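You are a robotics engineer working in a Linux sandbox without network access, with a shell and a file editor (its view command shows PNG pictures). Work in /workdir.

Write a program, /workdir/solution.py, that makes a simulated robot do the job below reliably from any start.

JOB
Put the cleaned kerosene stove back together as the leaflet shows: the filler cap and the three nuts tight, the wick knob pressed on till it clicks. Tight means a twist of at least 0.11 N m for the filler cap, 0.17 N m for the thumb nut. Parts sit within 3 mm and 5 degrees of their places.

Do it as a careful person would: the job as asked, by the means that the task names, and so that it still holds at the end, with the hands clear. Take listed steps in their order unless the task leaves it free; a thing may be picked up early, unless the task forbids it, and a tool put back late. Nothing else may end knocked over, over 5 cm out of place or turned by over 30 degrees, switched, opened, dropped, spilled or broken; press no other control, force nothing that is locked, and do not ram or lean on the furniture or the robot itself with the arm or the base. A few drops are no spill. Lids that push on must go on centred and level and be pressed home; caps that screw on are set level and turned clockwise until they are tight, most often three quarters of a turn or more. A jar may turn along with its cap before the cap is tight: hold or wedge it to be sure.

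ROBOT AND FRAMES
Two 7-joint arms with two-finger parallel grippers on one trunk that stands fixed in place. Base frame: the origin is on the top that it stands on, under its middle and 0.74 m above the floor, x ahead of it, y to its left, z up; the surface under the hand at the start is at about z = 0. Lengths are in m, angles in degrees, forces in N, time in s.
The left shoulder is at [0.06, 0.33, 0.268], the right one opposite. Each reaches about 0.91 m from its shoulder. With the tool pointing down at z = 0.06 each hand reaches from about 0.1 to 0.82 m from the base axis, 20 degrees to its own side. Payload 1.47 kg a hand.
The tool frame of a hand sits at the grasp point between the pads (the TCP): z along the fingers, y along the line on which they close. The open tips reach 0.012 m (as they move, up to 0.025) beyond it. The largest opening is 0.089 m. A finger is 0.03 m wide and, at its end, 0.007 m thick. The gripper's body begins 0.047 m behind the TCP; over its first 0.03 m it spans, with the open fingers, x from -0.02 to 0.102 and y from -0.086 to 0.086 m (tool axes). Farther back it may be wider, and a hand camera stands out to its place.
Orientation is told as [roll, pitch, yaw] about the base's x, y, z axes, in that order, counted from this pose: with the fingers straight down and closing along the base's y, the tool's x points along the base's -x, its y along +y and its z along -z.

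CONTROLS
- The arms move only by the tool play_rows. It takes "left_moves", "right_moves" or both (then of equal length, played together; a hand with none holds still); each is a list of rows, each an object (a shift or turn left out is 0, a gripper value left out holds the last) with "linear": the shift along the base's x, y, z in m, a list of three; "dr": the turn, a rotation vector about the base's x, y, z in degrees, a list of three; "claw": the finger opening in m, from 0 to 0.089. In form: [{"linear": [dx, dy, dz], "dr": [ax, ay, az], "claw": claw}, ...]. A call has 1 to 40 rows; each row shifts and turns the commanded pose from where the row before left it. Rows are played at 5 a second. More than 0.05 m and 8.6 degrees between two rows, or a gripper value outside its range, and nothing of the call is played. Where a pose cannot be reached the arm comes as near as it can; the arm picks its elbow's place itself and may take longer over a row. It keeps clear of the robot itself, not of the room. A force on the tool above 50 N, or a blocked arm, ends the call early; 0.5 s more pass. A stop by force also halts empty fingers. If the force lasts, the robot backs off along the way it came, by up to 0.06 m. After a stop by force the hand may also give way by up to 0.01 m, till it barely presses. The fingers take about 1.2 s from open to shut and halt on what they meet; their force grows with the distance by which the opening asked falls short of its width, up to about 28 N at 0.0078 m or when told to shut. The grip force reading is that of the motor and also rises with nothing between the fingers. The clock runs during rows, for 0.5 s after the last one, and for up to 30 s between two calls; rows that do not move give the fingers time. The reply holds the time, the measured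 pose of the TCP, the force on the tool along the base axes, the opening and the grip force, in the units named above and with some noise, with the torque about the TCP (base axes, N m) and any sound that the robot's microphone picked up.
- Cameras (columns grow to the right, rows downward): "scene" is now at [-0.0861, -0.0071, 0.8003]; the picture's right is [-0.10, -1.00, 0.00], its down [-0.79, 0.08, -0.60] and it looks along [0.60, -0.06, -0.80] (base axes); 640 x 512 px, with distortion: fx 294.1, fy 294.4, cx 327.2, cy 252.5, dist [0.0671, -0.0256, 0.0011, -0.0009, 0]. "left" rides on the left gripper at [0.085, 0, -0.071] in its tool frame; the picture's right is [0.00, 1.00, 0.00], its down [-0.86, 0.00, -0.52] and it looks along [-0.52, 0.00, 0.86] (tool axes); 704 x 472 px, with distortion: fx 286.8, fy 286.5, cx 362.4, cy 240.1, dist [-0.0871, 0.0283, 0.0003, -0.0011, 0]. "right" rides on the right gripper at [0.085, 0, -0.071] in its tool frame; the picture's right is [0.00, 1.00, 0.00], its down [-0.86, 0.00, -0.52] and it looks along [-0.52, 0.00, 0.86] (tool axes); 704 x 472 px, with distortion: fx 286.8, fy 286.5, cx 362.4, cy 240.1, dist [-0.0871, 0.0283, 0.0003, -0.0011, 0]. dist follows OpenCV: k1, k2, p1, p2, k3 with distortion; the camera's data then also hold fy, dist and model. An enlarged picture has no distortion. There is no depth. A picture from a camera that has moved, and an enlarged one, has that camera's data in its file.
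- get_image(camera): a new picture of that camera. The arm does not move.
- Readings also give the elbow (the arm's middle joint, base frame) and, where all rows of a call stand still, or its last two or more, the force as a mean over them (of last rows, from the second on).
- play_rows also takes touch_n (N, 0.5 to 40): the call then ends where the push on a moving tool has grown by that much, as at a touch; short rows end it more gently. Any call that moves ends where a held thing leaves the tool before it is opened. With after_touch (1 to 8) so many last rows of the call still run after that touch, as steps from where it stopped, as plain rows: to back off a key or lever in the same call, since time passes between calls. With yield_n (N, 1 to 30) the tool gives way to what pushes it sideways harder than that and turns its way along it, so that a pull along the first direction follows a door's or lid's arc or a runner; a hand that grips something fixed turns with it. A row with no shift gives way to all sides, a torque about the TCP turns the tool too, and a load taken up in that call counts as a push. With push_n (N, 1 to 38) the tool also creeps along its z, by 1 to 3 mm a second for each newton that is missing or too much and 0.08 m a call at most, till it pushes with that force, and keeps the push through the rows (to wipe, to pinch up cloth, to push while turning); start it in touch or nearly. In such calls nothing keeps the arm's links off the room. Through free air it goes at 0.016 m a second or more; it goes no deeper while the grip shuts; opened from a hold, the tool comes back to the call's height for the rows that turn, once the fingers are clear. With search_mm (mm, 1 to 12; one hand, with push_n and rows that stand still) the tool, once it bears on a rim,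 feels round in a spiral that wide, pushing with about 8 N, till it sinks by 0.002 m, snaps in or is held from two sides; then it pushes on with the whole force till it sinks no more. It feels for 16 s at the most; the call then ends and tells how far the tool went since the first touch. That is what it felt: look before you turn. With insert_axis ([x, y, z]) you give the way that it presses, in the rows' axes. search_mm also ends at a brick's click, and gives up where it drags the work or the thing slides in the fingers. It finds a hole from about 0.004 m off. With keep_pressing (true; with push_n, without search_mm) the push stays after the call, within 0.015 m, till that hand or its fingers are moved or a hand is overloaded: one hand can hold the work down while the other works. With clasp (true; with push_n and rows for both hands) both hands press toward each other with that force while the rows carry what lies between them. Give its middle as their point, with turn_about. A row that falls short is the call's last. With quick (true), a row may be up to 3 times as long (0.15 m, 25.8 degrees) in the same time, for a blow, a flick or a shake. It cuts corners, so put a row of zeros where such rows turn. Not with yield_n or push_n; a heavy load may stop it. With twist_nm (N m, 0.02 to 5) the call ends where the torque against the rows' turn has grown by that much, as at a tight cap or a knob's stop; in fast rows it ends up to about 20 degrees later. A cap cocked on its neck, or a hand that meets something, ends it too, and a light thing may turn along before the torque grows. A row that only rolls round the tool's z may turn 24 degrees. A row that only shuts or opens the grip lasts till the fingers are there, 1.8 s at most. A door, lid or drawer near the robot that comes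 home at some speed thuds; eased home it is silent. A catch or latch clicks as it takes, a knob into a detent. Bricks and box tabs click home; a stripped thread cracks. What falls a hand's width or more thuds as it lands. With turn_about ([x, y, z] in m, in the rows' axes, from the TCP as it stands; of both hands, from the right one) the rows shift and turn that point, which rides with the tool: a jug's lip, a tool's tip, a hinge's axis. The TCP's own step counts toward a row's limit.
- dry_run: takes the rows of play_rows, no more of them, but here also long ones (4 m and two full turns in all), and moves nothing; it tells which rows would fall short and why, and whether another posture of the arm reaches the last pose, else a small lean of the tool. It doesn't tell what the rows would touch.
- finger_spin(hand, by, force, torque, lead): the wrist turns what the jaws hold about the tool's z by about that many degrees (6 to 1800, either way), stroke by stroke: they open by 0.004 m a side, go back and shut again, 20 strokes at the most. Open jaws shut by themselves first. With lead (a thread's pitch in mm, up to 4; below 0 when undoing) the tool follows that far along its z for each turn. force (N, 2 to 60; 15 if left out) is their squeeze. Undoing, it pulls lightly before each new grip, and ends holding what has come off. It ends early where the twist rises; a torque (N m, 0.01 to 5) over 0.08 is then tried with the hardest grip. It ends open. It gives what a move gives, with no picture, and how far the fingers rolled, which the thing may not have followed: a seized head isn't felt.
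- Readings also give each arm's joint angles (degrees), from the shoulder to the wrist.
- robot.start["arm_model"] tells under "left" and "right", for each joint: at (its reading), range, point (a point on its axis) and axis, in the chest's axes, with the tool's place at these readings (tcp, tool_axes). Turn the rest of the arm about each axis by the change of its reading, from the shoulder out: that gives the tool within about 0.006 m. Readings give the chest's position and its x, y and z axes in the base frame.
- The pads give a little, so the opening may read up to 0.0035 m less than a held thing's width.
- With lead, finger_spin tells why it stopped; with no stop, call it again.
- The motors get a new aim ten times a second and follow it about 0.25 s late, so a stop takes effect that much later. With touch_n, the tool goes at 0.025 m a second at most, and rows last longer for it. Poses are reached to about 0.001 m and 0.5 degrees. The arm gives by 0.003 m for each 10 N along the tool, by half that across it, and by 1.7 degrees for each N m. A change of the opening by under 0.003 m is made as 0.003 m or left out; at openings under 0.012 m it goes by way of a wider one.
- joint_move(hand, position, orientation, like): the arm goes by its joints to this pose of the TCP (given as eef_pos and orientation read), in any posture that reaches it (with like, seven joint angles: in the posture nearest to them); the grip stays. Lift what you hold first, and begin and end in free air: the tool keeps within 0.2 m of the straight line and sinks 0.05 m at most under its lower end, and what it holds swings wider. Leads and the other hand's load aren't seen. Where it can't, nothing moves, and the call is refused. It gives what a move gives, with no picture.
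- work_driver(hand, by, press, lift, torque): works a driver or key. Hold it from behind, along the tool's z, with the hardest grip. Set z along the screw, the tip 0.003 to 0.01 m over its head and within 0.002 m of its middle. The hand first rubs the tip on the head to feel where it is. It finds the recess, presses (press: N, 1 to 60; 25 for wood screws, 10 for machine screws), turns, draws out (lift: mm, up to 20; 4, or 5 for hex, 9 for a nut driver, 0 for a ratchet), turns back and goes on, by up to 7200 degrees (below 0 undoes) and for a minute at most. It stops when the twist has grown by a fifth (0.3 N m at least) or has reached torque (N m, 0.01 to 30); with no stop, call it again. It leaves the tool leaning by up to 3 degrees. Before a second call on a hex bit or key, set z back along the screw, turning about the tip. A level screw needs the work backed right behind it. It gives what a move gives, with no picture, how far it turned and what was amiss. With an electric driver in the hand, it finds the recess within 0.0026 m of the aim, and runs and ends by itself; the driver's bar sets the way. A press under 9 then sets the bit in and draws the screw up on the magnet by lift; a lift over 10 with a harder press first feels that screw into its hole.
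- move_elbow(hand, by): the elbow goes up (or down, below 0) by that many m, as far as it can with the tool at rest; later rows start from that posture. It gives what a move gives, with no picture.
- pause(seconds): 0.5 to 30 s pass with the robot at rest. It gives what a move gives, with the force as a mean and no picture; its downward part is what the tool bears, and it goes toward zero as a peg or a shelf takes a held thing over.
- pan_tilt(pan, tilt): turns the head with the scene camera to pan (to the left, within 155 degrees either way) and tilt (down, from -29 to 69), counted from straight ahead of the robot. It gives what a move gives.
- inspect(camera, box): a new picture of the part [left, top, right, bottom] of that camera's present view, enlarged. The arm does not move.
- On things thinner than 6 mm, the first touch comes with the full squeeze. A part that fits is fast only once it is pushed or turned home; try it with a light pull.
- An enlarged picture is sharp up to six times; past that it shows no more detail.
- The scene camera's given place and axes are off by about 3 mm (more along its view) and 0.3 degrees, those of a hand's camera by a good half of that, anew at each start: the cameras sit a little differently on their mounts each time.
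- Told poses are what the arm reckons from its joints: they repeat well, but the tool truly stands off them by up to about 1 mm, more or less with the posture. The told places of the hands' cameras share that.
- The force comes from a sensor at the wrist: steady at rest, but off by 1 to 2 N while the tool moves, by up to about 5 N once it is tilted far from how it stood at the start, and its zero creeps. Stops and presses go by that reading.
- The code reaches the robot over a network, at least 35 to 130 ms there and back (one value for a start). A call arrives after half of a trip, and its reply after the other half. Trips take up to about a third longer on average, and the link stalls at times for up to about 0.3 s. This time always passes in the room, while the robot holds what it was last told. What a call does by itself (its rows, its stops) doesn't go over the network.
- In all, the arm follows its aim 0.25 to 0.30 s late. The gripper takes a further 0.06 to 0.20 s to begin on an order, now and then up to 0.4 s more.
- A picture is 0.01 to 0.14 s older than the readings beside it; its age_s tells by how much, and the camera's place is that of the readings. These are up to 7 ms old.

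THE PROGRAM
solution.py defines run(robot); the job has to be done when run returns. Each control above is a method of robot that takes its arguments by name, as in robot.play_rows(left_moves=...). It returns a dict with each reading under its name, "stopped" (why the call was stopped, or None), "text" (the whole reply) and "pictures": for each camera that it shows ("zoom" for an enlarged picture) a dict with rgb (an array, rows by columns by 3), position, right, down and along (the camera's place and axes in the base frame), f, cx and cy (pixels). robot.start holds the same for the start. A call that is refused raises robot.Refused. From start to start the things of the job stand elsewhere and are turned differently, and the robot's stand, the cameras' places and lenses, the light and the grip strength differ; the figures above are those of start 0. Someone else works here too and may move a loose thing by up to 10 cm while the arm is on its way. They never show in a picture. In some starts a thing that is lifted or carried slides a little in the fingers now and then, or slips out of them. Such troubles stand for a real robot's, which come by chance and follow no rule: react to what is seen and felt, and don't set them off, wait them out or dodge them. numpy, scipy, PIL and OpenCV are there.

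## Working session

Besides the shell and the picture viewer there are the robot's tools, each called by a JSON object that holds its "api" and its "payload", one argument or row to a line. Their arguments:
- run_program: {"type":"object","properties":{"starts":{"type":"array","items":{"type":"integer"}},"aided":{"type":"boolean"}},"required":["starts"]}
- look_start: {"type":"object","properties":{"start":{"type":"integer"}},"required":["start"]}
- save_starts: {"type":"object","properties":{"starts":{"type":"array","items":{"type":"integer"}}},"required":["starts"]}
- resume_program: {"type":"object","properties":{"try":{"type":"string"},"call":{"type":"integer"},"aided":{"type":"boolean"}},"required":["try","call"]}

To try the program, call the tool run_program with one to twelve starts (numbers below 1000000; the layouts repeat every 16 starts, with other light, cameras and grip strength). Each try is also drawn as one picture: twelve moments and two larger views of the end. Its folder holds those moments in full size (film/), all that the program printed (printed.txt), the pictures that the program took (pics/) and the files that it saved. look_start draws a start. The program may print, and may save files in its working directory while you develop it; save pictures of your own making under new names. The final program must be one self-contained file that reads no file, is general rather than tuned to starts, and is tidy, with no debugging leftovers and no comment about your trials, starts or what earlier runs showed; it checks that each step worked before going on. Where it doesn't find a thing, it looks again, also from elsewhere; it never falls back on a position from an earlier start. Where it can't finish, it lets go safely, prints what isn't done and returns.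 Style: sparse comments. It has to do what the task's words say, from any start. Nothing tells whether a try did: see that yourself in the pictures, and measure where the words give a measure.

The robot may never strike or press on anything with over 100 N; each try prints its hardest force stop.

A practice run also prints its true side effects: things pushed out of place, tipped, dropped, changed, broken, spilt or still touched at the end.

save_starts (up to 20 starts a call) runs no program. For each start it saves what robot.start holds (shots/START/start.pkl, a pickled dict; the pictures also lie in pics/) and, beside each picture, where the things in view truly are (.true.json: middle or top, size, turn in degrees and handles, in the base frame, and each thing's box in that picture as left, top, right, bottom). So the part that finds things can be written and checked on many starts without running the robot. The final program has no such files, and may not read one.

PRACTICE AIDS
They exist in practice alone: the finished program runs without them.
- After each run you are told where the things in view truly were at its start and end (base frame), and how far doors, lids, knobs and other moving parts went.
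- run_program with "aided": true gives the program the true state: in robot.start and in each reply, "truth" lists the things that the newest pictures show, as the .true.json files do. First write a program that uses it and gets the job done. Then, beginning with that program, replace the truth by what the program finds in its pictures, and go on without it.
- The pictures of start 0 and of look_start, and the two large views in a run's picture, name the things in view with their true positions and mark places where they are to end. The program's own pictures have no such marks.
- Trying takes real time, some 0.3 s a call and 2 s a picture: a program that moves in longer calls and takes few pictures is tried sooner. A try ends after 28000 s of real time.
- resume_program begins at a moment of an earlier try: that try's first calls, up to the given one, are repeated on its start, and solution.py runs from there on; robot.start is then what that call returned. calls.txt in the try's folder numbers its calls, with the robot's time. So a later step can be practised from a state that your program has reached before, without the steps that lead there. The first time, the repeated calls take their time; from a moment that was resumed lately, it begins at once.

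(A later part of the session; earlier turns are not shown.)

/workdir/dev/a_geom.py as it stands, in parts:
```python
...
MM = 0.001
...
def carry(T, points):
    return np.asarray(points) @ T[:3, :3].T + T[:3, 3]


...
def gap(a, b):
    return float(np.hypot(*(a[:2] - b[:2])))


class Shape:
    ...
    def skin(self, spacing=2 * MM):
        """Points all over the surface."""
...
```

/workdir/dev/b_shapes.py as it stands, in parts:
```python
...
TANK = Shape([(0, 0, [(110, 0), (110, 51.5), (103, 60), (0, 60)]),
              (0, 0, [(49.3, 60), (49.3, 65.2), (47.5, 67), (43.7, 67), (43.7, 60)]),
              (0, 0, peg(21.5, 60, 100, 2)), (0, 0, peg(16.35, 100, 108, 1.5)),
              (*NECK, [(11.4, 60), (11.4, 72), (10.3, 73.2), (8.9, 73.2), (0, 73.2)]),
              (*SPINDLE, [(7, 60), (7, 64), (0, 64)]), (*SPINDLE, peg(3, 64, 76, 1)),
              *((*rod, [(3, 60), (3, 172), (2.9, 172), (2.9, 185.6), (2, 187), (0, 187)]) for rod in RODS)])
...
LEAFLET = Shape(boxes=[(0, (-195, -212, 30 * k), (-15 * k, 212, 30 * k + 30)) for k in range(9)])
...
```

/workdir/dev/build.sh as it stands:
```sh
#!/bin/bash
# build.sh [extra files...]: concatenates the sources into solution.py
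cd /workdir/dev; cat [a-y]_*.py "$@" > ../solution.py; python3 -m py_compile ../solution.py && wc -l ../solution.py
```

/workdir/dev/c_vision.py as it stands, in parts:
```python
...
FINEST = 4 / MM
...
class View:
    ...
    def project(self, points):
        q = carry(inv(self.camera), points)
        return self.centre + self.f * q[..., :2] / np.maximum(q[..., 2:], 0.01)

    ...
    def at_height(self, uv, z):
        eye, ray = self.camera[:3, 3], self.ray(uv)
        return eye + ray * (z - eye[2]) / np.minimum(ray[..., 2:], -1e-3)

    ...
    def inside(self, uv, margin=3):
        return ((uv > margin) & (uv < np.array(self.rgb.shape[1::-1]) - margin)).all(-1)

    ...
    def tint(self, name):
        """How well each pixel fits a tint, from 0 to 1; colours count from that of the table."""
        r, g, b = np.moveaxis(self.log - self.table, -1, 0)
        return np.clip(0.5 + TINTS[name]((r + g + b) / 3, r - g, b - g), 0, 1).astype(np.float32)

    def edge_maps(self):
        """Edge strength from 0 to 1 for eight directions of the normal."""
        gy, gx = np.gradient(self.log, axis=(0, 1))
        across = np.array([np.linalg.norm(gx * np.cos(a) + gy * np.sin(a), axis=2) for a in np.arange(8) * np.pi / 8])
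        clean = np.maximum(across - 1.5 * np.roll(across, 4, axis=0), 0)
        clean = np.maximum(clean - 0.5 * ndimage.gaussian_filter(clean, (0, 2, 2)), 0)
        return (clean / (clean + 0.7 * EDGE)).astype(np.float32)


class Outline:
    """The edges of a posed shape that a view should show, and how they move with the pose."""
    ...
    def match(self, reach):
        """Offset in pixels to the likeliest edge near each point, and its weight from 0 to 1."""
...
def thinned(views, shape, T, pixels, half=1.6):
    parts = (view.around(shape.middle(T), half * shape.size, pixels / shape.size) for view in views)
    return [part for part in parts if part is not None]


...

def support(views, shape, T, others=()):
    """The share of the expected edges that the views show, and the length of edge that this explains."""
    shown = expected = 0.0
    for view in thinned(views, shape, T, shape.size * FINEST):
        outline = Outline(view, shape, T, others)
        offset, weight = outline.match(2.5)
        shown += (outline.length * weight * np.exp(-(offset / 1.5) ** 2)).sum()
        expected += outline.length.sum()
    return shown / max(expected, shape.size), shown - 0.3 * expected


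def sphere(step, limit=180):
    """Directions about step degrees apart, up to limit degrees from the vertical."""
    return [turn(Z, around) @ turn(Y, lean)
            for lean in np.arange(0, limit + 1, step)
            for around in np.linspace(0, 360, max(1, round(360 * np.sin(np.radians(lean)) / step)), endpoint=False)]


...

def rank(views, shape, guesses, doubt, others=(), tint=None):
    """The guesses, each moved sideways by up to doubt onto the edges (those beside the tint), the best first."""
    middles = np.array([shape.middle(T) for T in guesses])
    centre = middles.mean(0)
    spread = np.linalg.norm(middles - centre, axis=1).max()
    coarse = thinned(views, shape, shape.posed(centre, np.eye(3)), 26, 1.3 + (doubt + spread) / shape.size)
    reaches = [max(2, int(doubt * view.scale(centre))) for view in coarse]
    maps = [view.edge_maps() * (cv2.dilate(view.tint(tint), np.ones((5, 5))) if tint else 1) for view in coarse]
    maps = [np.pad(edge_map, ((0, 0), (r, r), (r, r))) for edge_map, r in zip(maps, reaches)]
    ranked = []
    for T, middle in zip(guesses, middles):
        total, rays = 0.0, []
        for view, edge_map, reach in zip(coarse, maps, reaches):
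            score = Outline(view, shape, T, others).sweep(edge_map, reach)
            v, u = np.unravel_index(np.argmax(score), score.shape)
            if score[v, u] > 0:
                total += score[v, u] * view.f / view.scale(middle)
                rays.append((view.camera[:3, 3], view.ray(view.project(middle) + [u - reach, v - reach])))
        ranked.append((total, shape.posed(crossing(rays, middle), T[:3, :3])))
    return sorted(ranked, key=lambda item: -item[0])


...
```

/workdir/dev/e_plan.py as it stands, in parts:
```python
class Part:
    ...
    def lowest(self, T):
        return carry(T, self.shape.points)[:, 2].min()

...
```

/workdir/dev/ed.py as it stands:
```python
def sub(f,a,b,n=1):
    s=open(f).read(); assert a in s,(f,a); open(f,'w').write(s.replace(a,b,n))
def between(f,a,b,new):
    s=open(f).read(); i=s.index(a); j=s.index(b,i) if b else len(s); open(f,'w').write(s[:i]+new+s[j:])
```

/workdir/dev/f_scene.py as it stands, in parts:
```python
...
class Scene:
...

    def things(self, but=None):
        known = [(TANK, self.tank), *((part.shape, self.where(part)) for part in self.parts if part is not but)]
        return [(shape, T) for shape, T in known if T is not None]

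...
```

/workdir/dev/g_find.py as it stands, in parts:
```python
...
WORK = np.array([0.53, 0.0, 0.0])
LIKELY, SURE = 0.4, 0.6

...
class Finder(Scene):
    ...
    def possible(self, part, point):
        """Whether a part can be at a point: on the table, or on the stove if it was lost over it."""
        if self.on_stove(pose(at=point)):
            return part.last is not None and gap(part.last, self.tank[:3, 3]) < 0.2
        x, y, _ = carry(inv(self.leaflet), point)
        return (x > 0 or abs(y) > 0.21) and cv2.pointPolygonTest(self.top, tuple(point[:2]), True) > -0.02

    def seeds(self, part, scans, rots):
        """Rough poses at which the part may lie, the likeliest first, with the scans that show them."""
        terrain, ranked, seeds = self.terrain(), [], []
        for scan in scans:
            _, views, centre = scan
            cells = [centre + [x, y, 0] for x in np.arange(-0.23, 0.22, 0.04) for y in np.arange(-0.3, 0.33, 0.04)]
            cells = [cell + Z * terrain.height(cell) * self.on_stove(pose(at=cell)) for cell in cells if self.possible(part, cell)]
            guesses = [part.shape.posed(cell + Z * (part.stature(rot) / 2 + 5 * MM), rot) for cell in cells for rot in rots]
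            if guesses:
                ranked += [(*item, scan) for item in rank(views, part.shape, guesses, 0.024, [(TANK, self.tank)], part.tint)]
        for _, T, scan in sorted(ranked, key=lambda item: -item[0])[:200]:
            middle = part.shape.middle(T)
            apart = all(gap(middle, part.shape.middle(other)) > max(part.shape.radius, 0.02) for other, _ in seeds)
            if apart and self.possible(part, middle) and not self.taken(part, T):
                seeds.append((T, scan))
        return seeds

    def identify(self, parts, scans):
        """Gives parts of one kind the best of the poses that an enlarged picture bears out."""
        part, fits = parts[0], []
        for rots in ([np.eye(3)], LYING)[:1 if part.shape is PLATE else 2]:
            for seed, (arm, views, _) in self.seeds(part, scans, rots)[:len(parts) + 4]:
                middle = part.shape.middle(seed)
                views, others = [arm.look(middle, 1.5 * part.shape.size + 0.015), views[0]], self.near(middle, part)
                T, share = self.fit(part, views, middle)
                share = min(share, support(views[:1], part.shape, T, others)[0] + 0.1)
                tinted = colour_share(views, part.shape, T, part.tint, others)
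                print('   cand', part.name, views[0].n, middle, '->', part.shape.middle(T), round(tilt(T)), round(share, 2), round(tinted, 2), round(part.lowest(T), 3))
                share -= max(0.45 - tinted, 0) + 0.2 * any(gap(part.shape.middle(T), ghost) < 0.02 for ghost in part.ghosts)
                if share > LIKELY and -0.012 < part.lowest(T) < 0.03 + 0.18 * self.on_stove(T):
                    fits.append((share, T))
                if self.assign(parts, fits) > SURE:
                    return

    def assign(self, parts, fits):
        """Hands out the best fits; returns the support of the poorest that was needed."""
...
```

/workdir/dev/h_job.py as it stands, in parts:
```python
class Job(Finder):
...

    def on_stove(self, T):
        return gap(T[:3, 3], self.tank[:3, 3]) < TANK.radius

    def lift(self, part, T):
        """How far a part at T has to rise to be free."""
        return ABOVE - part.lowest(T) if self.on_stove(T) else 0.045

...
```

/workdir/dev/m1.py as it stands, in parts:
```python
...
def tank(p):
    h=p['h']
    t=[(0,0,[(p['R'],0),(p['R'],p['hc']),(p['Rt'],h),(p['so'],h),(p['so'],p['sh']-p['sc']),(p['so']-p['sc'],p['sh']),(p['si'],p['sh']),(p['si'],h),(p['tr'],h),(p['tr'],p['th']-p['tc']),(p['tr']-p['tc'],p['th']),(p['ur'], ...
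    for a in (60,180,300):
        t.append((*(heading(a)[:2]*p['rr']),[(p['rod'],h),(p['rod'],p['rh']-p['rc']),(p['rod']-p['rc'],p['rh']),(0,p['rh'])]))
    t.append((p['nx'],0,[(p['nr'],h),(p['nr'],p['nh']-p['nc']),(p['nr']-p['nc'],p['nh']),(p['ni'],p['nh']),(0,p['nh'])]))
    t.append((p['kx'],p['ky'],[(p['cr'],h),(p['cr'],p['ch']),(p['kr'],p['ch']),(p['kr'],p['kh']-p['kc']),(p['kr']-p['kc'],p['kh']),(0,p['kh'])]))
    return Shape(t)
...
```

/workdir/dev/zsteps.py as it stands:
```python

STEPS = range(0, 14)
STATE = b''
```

View /workdir/pics/a.png

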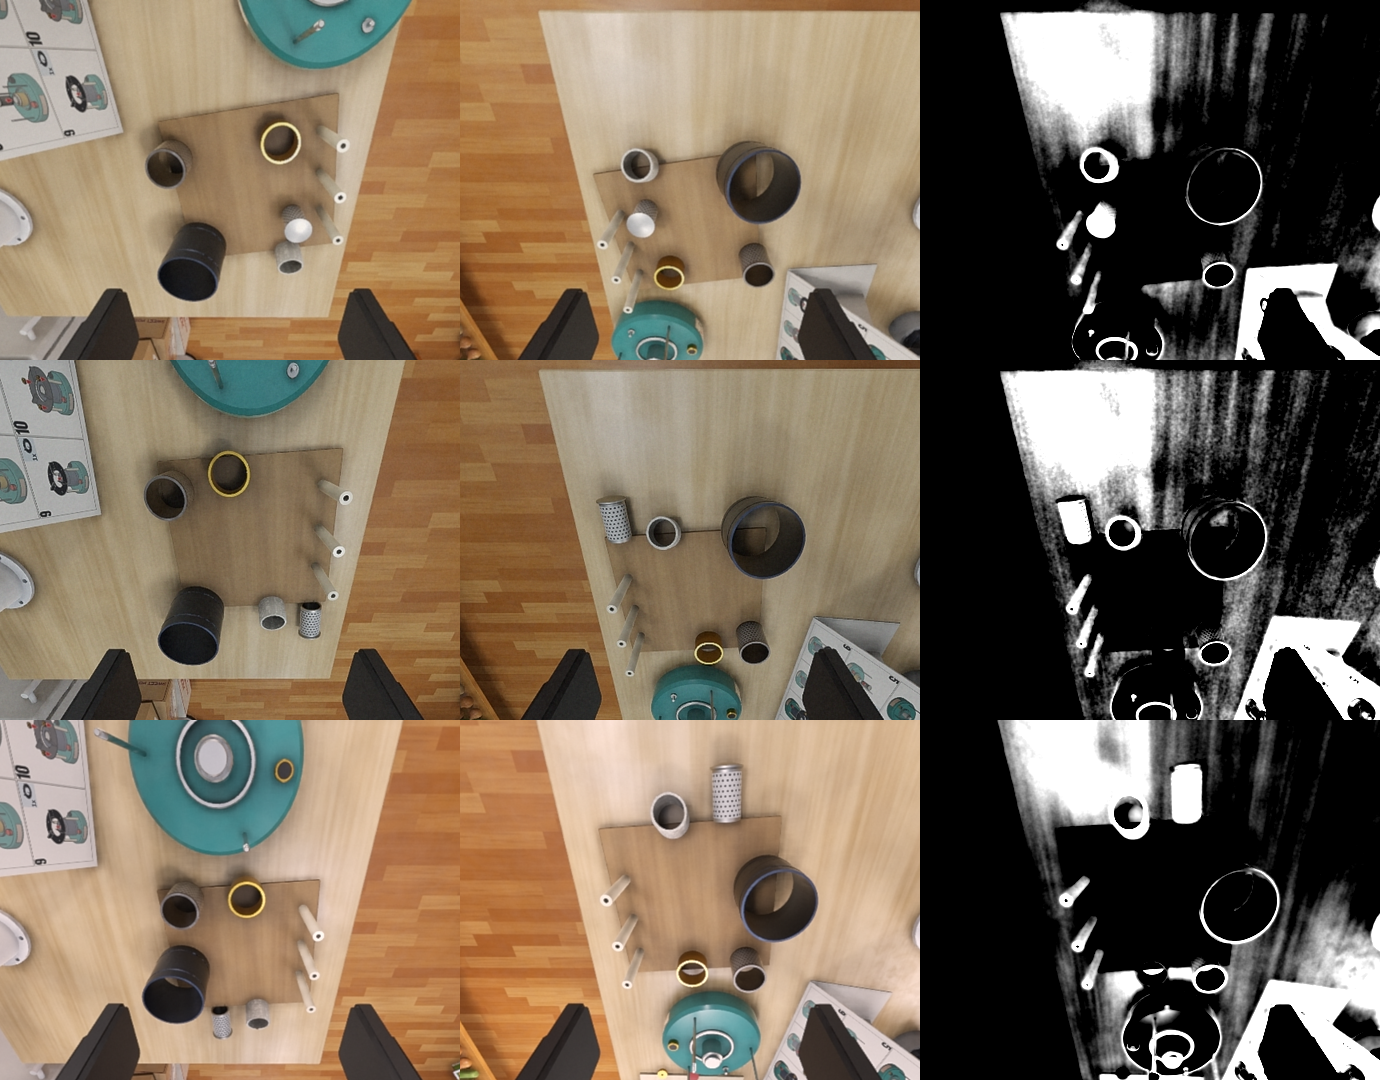

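```bash
cd /workdir/dev; python3 - <<'E'
from ed import *
sub('c_vision.py','''    def edge_maps(self):''','''    def silhouette(self, things):
        mask = np.zeros(self.rgb.shape[:2], np.uint8)
        for shape, T in things:
            uv = self.project(carry(T, shape.skin(5 * MM)))
            mask[tuple(uv[self.inside(uv, 0)].astype(int).T[::-1])] = 1
        return cv2.morphologyEx(mask, cv2.MORPH_CLOSE, np.ones((9, 9)))

    def edge_maps(self):''')
sub('c_vision.py','''def rank(views, shape, guesses, doubt, others=(), tint=None):
    """The guesses, each moved sideways by up to doubt onto the edges (those beside the tint), the best first."""''','''def rank(views, shape, guesses, doubt, others=(), mask=lambda view: 1):
    """The guesses, each moved sideways by up to doubt onto the edges within the mask, the best first."""''')
sub('c_vision.py','''    maps = [view.edge_maps() * (cv2.dilate(view.tint(tint), np.ones((5, 5))) if tint else 1) for view in coarse]
    maps = [np.pad(edge_map, ((0, 0), (r, r), (r, r))) for edge_map, r in zip(maps, reaches)]
''','''    maps = [np.pad(view.edge_maps() * mask(view), ((0, 0), (r, r), (r, r))) for view, r in zip(coarse, reaches)]
''')
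between('c_vision.py','def support(','def sphere(','''def evidence(views, shape, T, others):
    """The normals and lengths of the expected edges, and how clearly each is shown."""
    rows = [np.zeros((0, 4))]
    for view in thinned(views, shape, T, shape.size * FINEST):
        outline = Outline(view, shape, T, others)
        offset, weight = outline.match(2.5)
        rows.append(np.c_[outline.normal, outline.length, weight * np.exp(-(offset / 1.5) ** 2)])
    rows = np.vstack(rows)
    return rows[:, :2], rows[:, 2], rows[:, 3]


def support(views, shape, T, others=()):
    """The share of the expected edges that the views show, and the length of edge that this explains."""
    _, length, shown = evidence(views, shape, T, others)
    return length @ shown / max(length.sum(), shape.size), length @ (shown - 0.3)


def firmness(view, shape, T, others=()):
    """The support in the direction that has least of it, which tells a rod from a mere line."""
    normal, length, shown = evidence([view], shape, T, others)
    expected = normal.T * length @ normal + 0.05 * shape.size * np.eye(2)
    return np.linalg.eigvals(np.linalg.solve(expected, normal.T * (length * shown) @ normal)).real.min()


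''')
sub('g_find.py','''        terrain, ranked, seeds = self.terrain(), [], []
''','''        def mask(view):
            return cv2.dilate(view.tint(part.tint) * (1 - view.silhouette(known)), np.ones((5, 5)))

        known = [(LEAFLET, self.leaflet), *((shape, T) for shape, T in self.things(part) if not self.on_stove(T))]
        terrain, ranked, seeds = self.terrain(), [], []
''')
sub('g_find.py','[(TANK, self.tank)], part.tint)]','[(TANK, self.tank)], mask)]')
sub('g_find.py','''                share = min(share, support(views[:1], part.shape, T, others)[0] + 0.1)
''','''                firm = firmness(views[0], part.shape, T, others)
''')
sub('g_find.py','''round(share, 2), round(tinted, 2), round(part.lowest(T), 3))
''','''round(share, 2), round(firm, 2), round(tinted, 2), round(part.lowest(T), 3))
                share = (share + firm) / 2
''')
sub('g_find.py','''        part, fits = parts[0], []
''','''        part, fits = parts[0], []
        self.assign(parts, fits)
''')
sub('g_find.py','LIKELY, SURE = 0.4, 0.6','LIKELY, SURE = 0.38, 0.56')
sub('g_find.py','-0.012 < part.lowest(T)','-0.015 < part.lowest(T)')
between('h_job.py','    def on_stove(','    def lift(','')
sub('f_scene.py','''    def things(self''','''    def on_stove(self, T):
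        return gap(T[:3, 3], self.tank[:3, 3]) < TANK.radius

    def things(self''')
E
sed -i '/^        self.assign(parts, fits)$/d' g_find.py
./build.sh zdev.py zrun.py zsteps.py
export OMP_NUM_THREADS=1 OPENBLAS_NUM_THREADS=1; (timeout 560 python3 t9.py 16 > o0 2>&1 &) ; timeout 560 python3 t9.py 31 > o1 2>&1; sleep 5; cat o0 o1 | cut -c1-130 | grep -E "inner|post|RES|rror|line|time"
```

```text
1519 ../solution.py
   cand spacer post 19 [ 0.5955 -0.3746  0.0655] -> [ 0.5942 -0.3759  0.064 ] 0 0.84 0.35 0.74 0.008
   cand spacer post 20 [ 0.5958 -0.3072  0.0644] -> [ 0.5946 -0.3054  0.0644] 0 0.87 0.82 0.71 0.008
   cand spacer post 21 [ 0.594  -0.2367  0.0673] -> [ 0.595  -0.2364  0.0647] 0 0.74 0.49 0.78 0.009
   cand inner flame tube 13 [ 0.5154 -0.1713  0.0293] -> [ 0.512  -0.1731  0.0172] 173 0.43 0.18 0.51 -0.02
   cand inner flame tube 11 [0.4483 0.6111 0.0375] -> [0.4692 0.6124 0.0499] 121 0.43 0.05 0.5 0.012
   cand inner flame tube 11 [0.452  0.5881 0.0569] -> [0.4508 0.5942 0.0708] 120 0.4 0.05 0.61 0.033
   cand inner flame tube 15 [ 0.6467 -0.4616 -0.0114] -> [ 0.6511 -0.4607  0.0153] 99 0.51 0.37 0.63 -0.013
   cand inner flame tube 13 [ 0.5358 -0.194   0.0559] -> [ 0.5189 -0.1803  0.0205] 169 0.38 0.19 0.5 -0.018
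   cand inner flame tube 11 [0.3824 0.6169 0.0294] -> [0.3828 0.6189 0.0484] 126 0.46 0.05 0.69 0.009
   cand inner flame tube 13 [ 0.5125 -0.1097  0.0182] -> [ 0.5115 -0.1135  0.0258] 93 0.42 0.28 0.5 0.001
   cand inner flame tube 18 [ 0.5435  0.2878 -0.0092] -> [ 0.5585  0.2866 -0.0087] 31 0.72 0.43 0.37 -0.049
   cand inner flame tube 13 [ 0.5123 -0.1668  0.0083] -> [ 0.514  -0.1713  0.0214] 178 0.44 0.24 0.55 -0.014
   cand inner flame tube 13 [ 0.5179 -0.1899  0.0334] -> [ 0.5143 -0.1752  0.0268] 177 0.45 0.25 0.57 -0.009
RESULT 16 ['inner flame tube e[-5.  4. -6.] t99/87', 'thumb nut e[0. 1. 1.] t12/17']
time 98.06039571762085
   cand spacer post 20 [ 0.6526 -0.3396  0.0655] -> [ 0.652  -0.339   0.0639] 0 0.8 0.83 0.76 0.008
   cand spacer post 19 [ 0.658  -0.4085  0.0656] -> [ 0.6576 -0.4089  0.0637] 0 0.77 0.77 0.74 0.008
   cand spacer post 21 [ 0.6465 -0.2695  0.0658] -> [ 0.6475 -0.2696  0.0641] 0 0.69 0.32 0.76 0.008
   cand spacer post 20 [ 0.6766 -0.3827  0.014 ] -> [ 0.6768 -0.3887 -0.0128] 0 0.8 0.48 0.94 -0.069
   cand spacer post 19 [ 0.6672 -0.4372  0.0491] -> [ 0.6647 -0.424   0.0481] 0 0.4 0.04 0.14 -0.008
   cand spacer post 11 [0.6083 0.0091 0.0664] -> [0.5906 0.0067 0.0778] 31 0.56 0.55 0.54 0.026
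   cand spacer post 11 [0.6025 0.0392 0.0778] -> [0.5892 0.0129 0.0823] 50 0.46 0.55 0.36 0.04
   cand spacer post 11 [0.4573 0.5773 0.0172] -> [0.4359 0.5931 0.0124] 79 0.52 0.21 0.21 -0.006
   cand spacer post 11 [0.4369 0.5781 0.0177] -> [0.4347 0.5773 0.023 ] 88 0.52 0.1 0.48 0.014
   cand spacer post 11 [0.3907 0.5781 0.0189] -> [0.403  0.596  0.0031] 87 0.57 0.44 0.2 -0.008
   cand spacer post 18 [0.5338 0.1759 0.0178] -> [0.5327 0.1747 0.0173] 86 0.45 0.22 0.95 0.006
   cand spacer post 11 [0.3552 0.5743 0.0338] -> [0.364  0.5776 0.0221] 89 0.54 0.06 0.43 0.013
   cand spacer post 18 [0.5121 0.1758 0.018 ] -> [ 0.517   0.1797 -0.0114] 53 0.48 0.25 0.98 -0.051
   cand spacer post 11 [0.6207 0.5766 0.0225] -> [0.6223 0.5943 0.0082] 86 0.54 0.39 0.19 -0.003
   cand inner flame tube 13 [ 0.5752 -0.5093  0.0279] -> [ 0.5765 -0.511   0.0132] 179 0.46 0.29 0.61 -0.022
   cand inner flame tube 11 [0.4735 0.5786 0.0424] -> [0.4733 0.587  0.0502] 154 0.47 0.3 0.53 0.009
   cand inner flame tube 11 [0.2986 0.4592 0.0443] -> [0.2917 0.4642 0.0632] 29 0.29 0.02 0.6 0.023
   cand inner flame tube 22 [0.5277 0.1398 0.0209] -> [0.5236 0.1438 0.0079] 89 0.31 0.07 0.89 -0.015
   cand inner flame tube 11 [0.4251 0.5469 0.0516] -> [0.4186 0.5482 0.0633] 83 0.37 0.08 0.61 0.039
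   cand inner flame tube 11 [0.5274 0.585  0.0393] -> [0.5288 0.5841 0.0393] 89 0.52 0.27 0.78 0.017
   cand inner flame tube 15 [ 0.4957 -0.5326  0.0182] -> [ 0.4942 -0.5363  0.0199] 86 0.64 0.57 0.63 -0.003
RESULT 31 ['spacer post e[-55. 278.  14.] t31/0']
time 115.2818489074707
```

```bash
cd /workdir/dev; python3 - <<'E'
from ed import *
sub('g_find.py','''                middle = part.shape.middle(seed)
''','''                middle, low = part.shape.middle(seed), min(part.shape.radius, part.shape.height / 2)
                middle = views[1].at_height(views[1].project(middle), max(middle[2], low))
''')
sub('g_find.py','''                share = (share + firm) / 2
''','''                share = (2 * share + firm) / 3
''')
sub('g_find.py','''if share > LIKELY and -0.015''','''if share > LIKELY and self.possible(part, part.shape.middle(T)) and -0.015''')
E
./build.sh zdev.py zrun.py zsteps.py
```

```text
1520 ../solution.py
```

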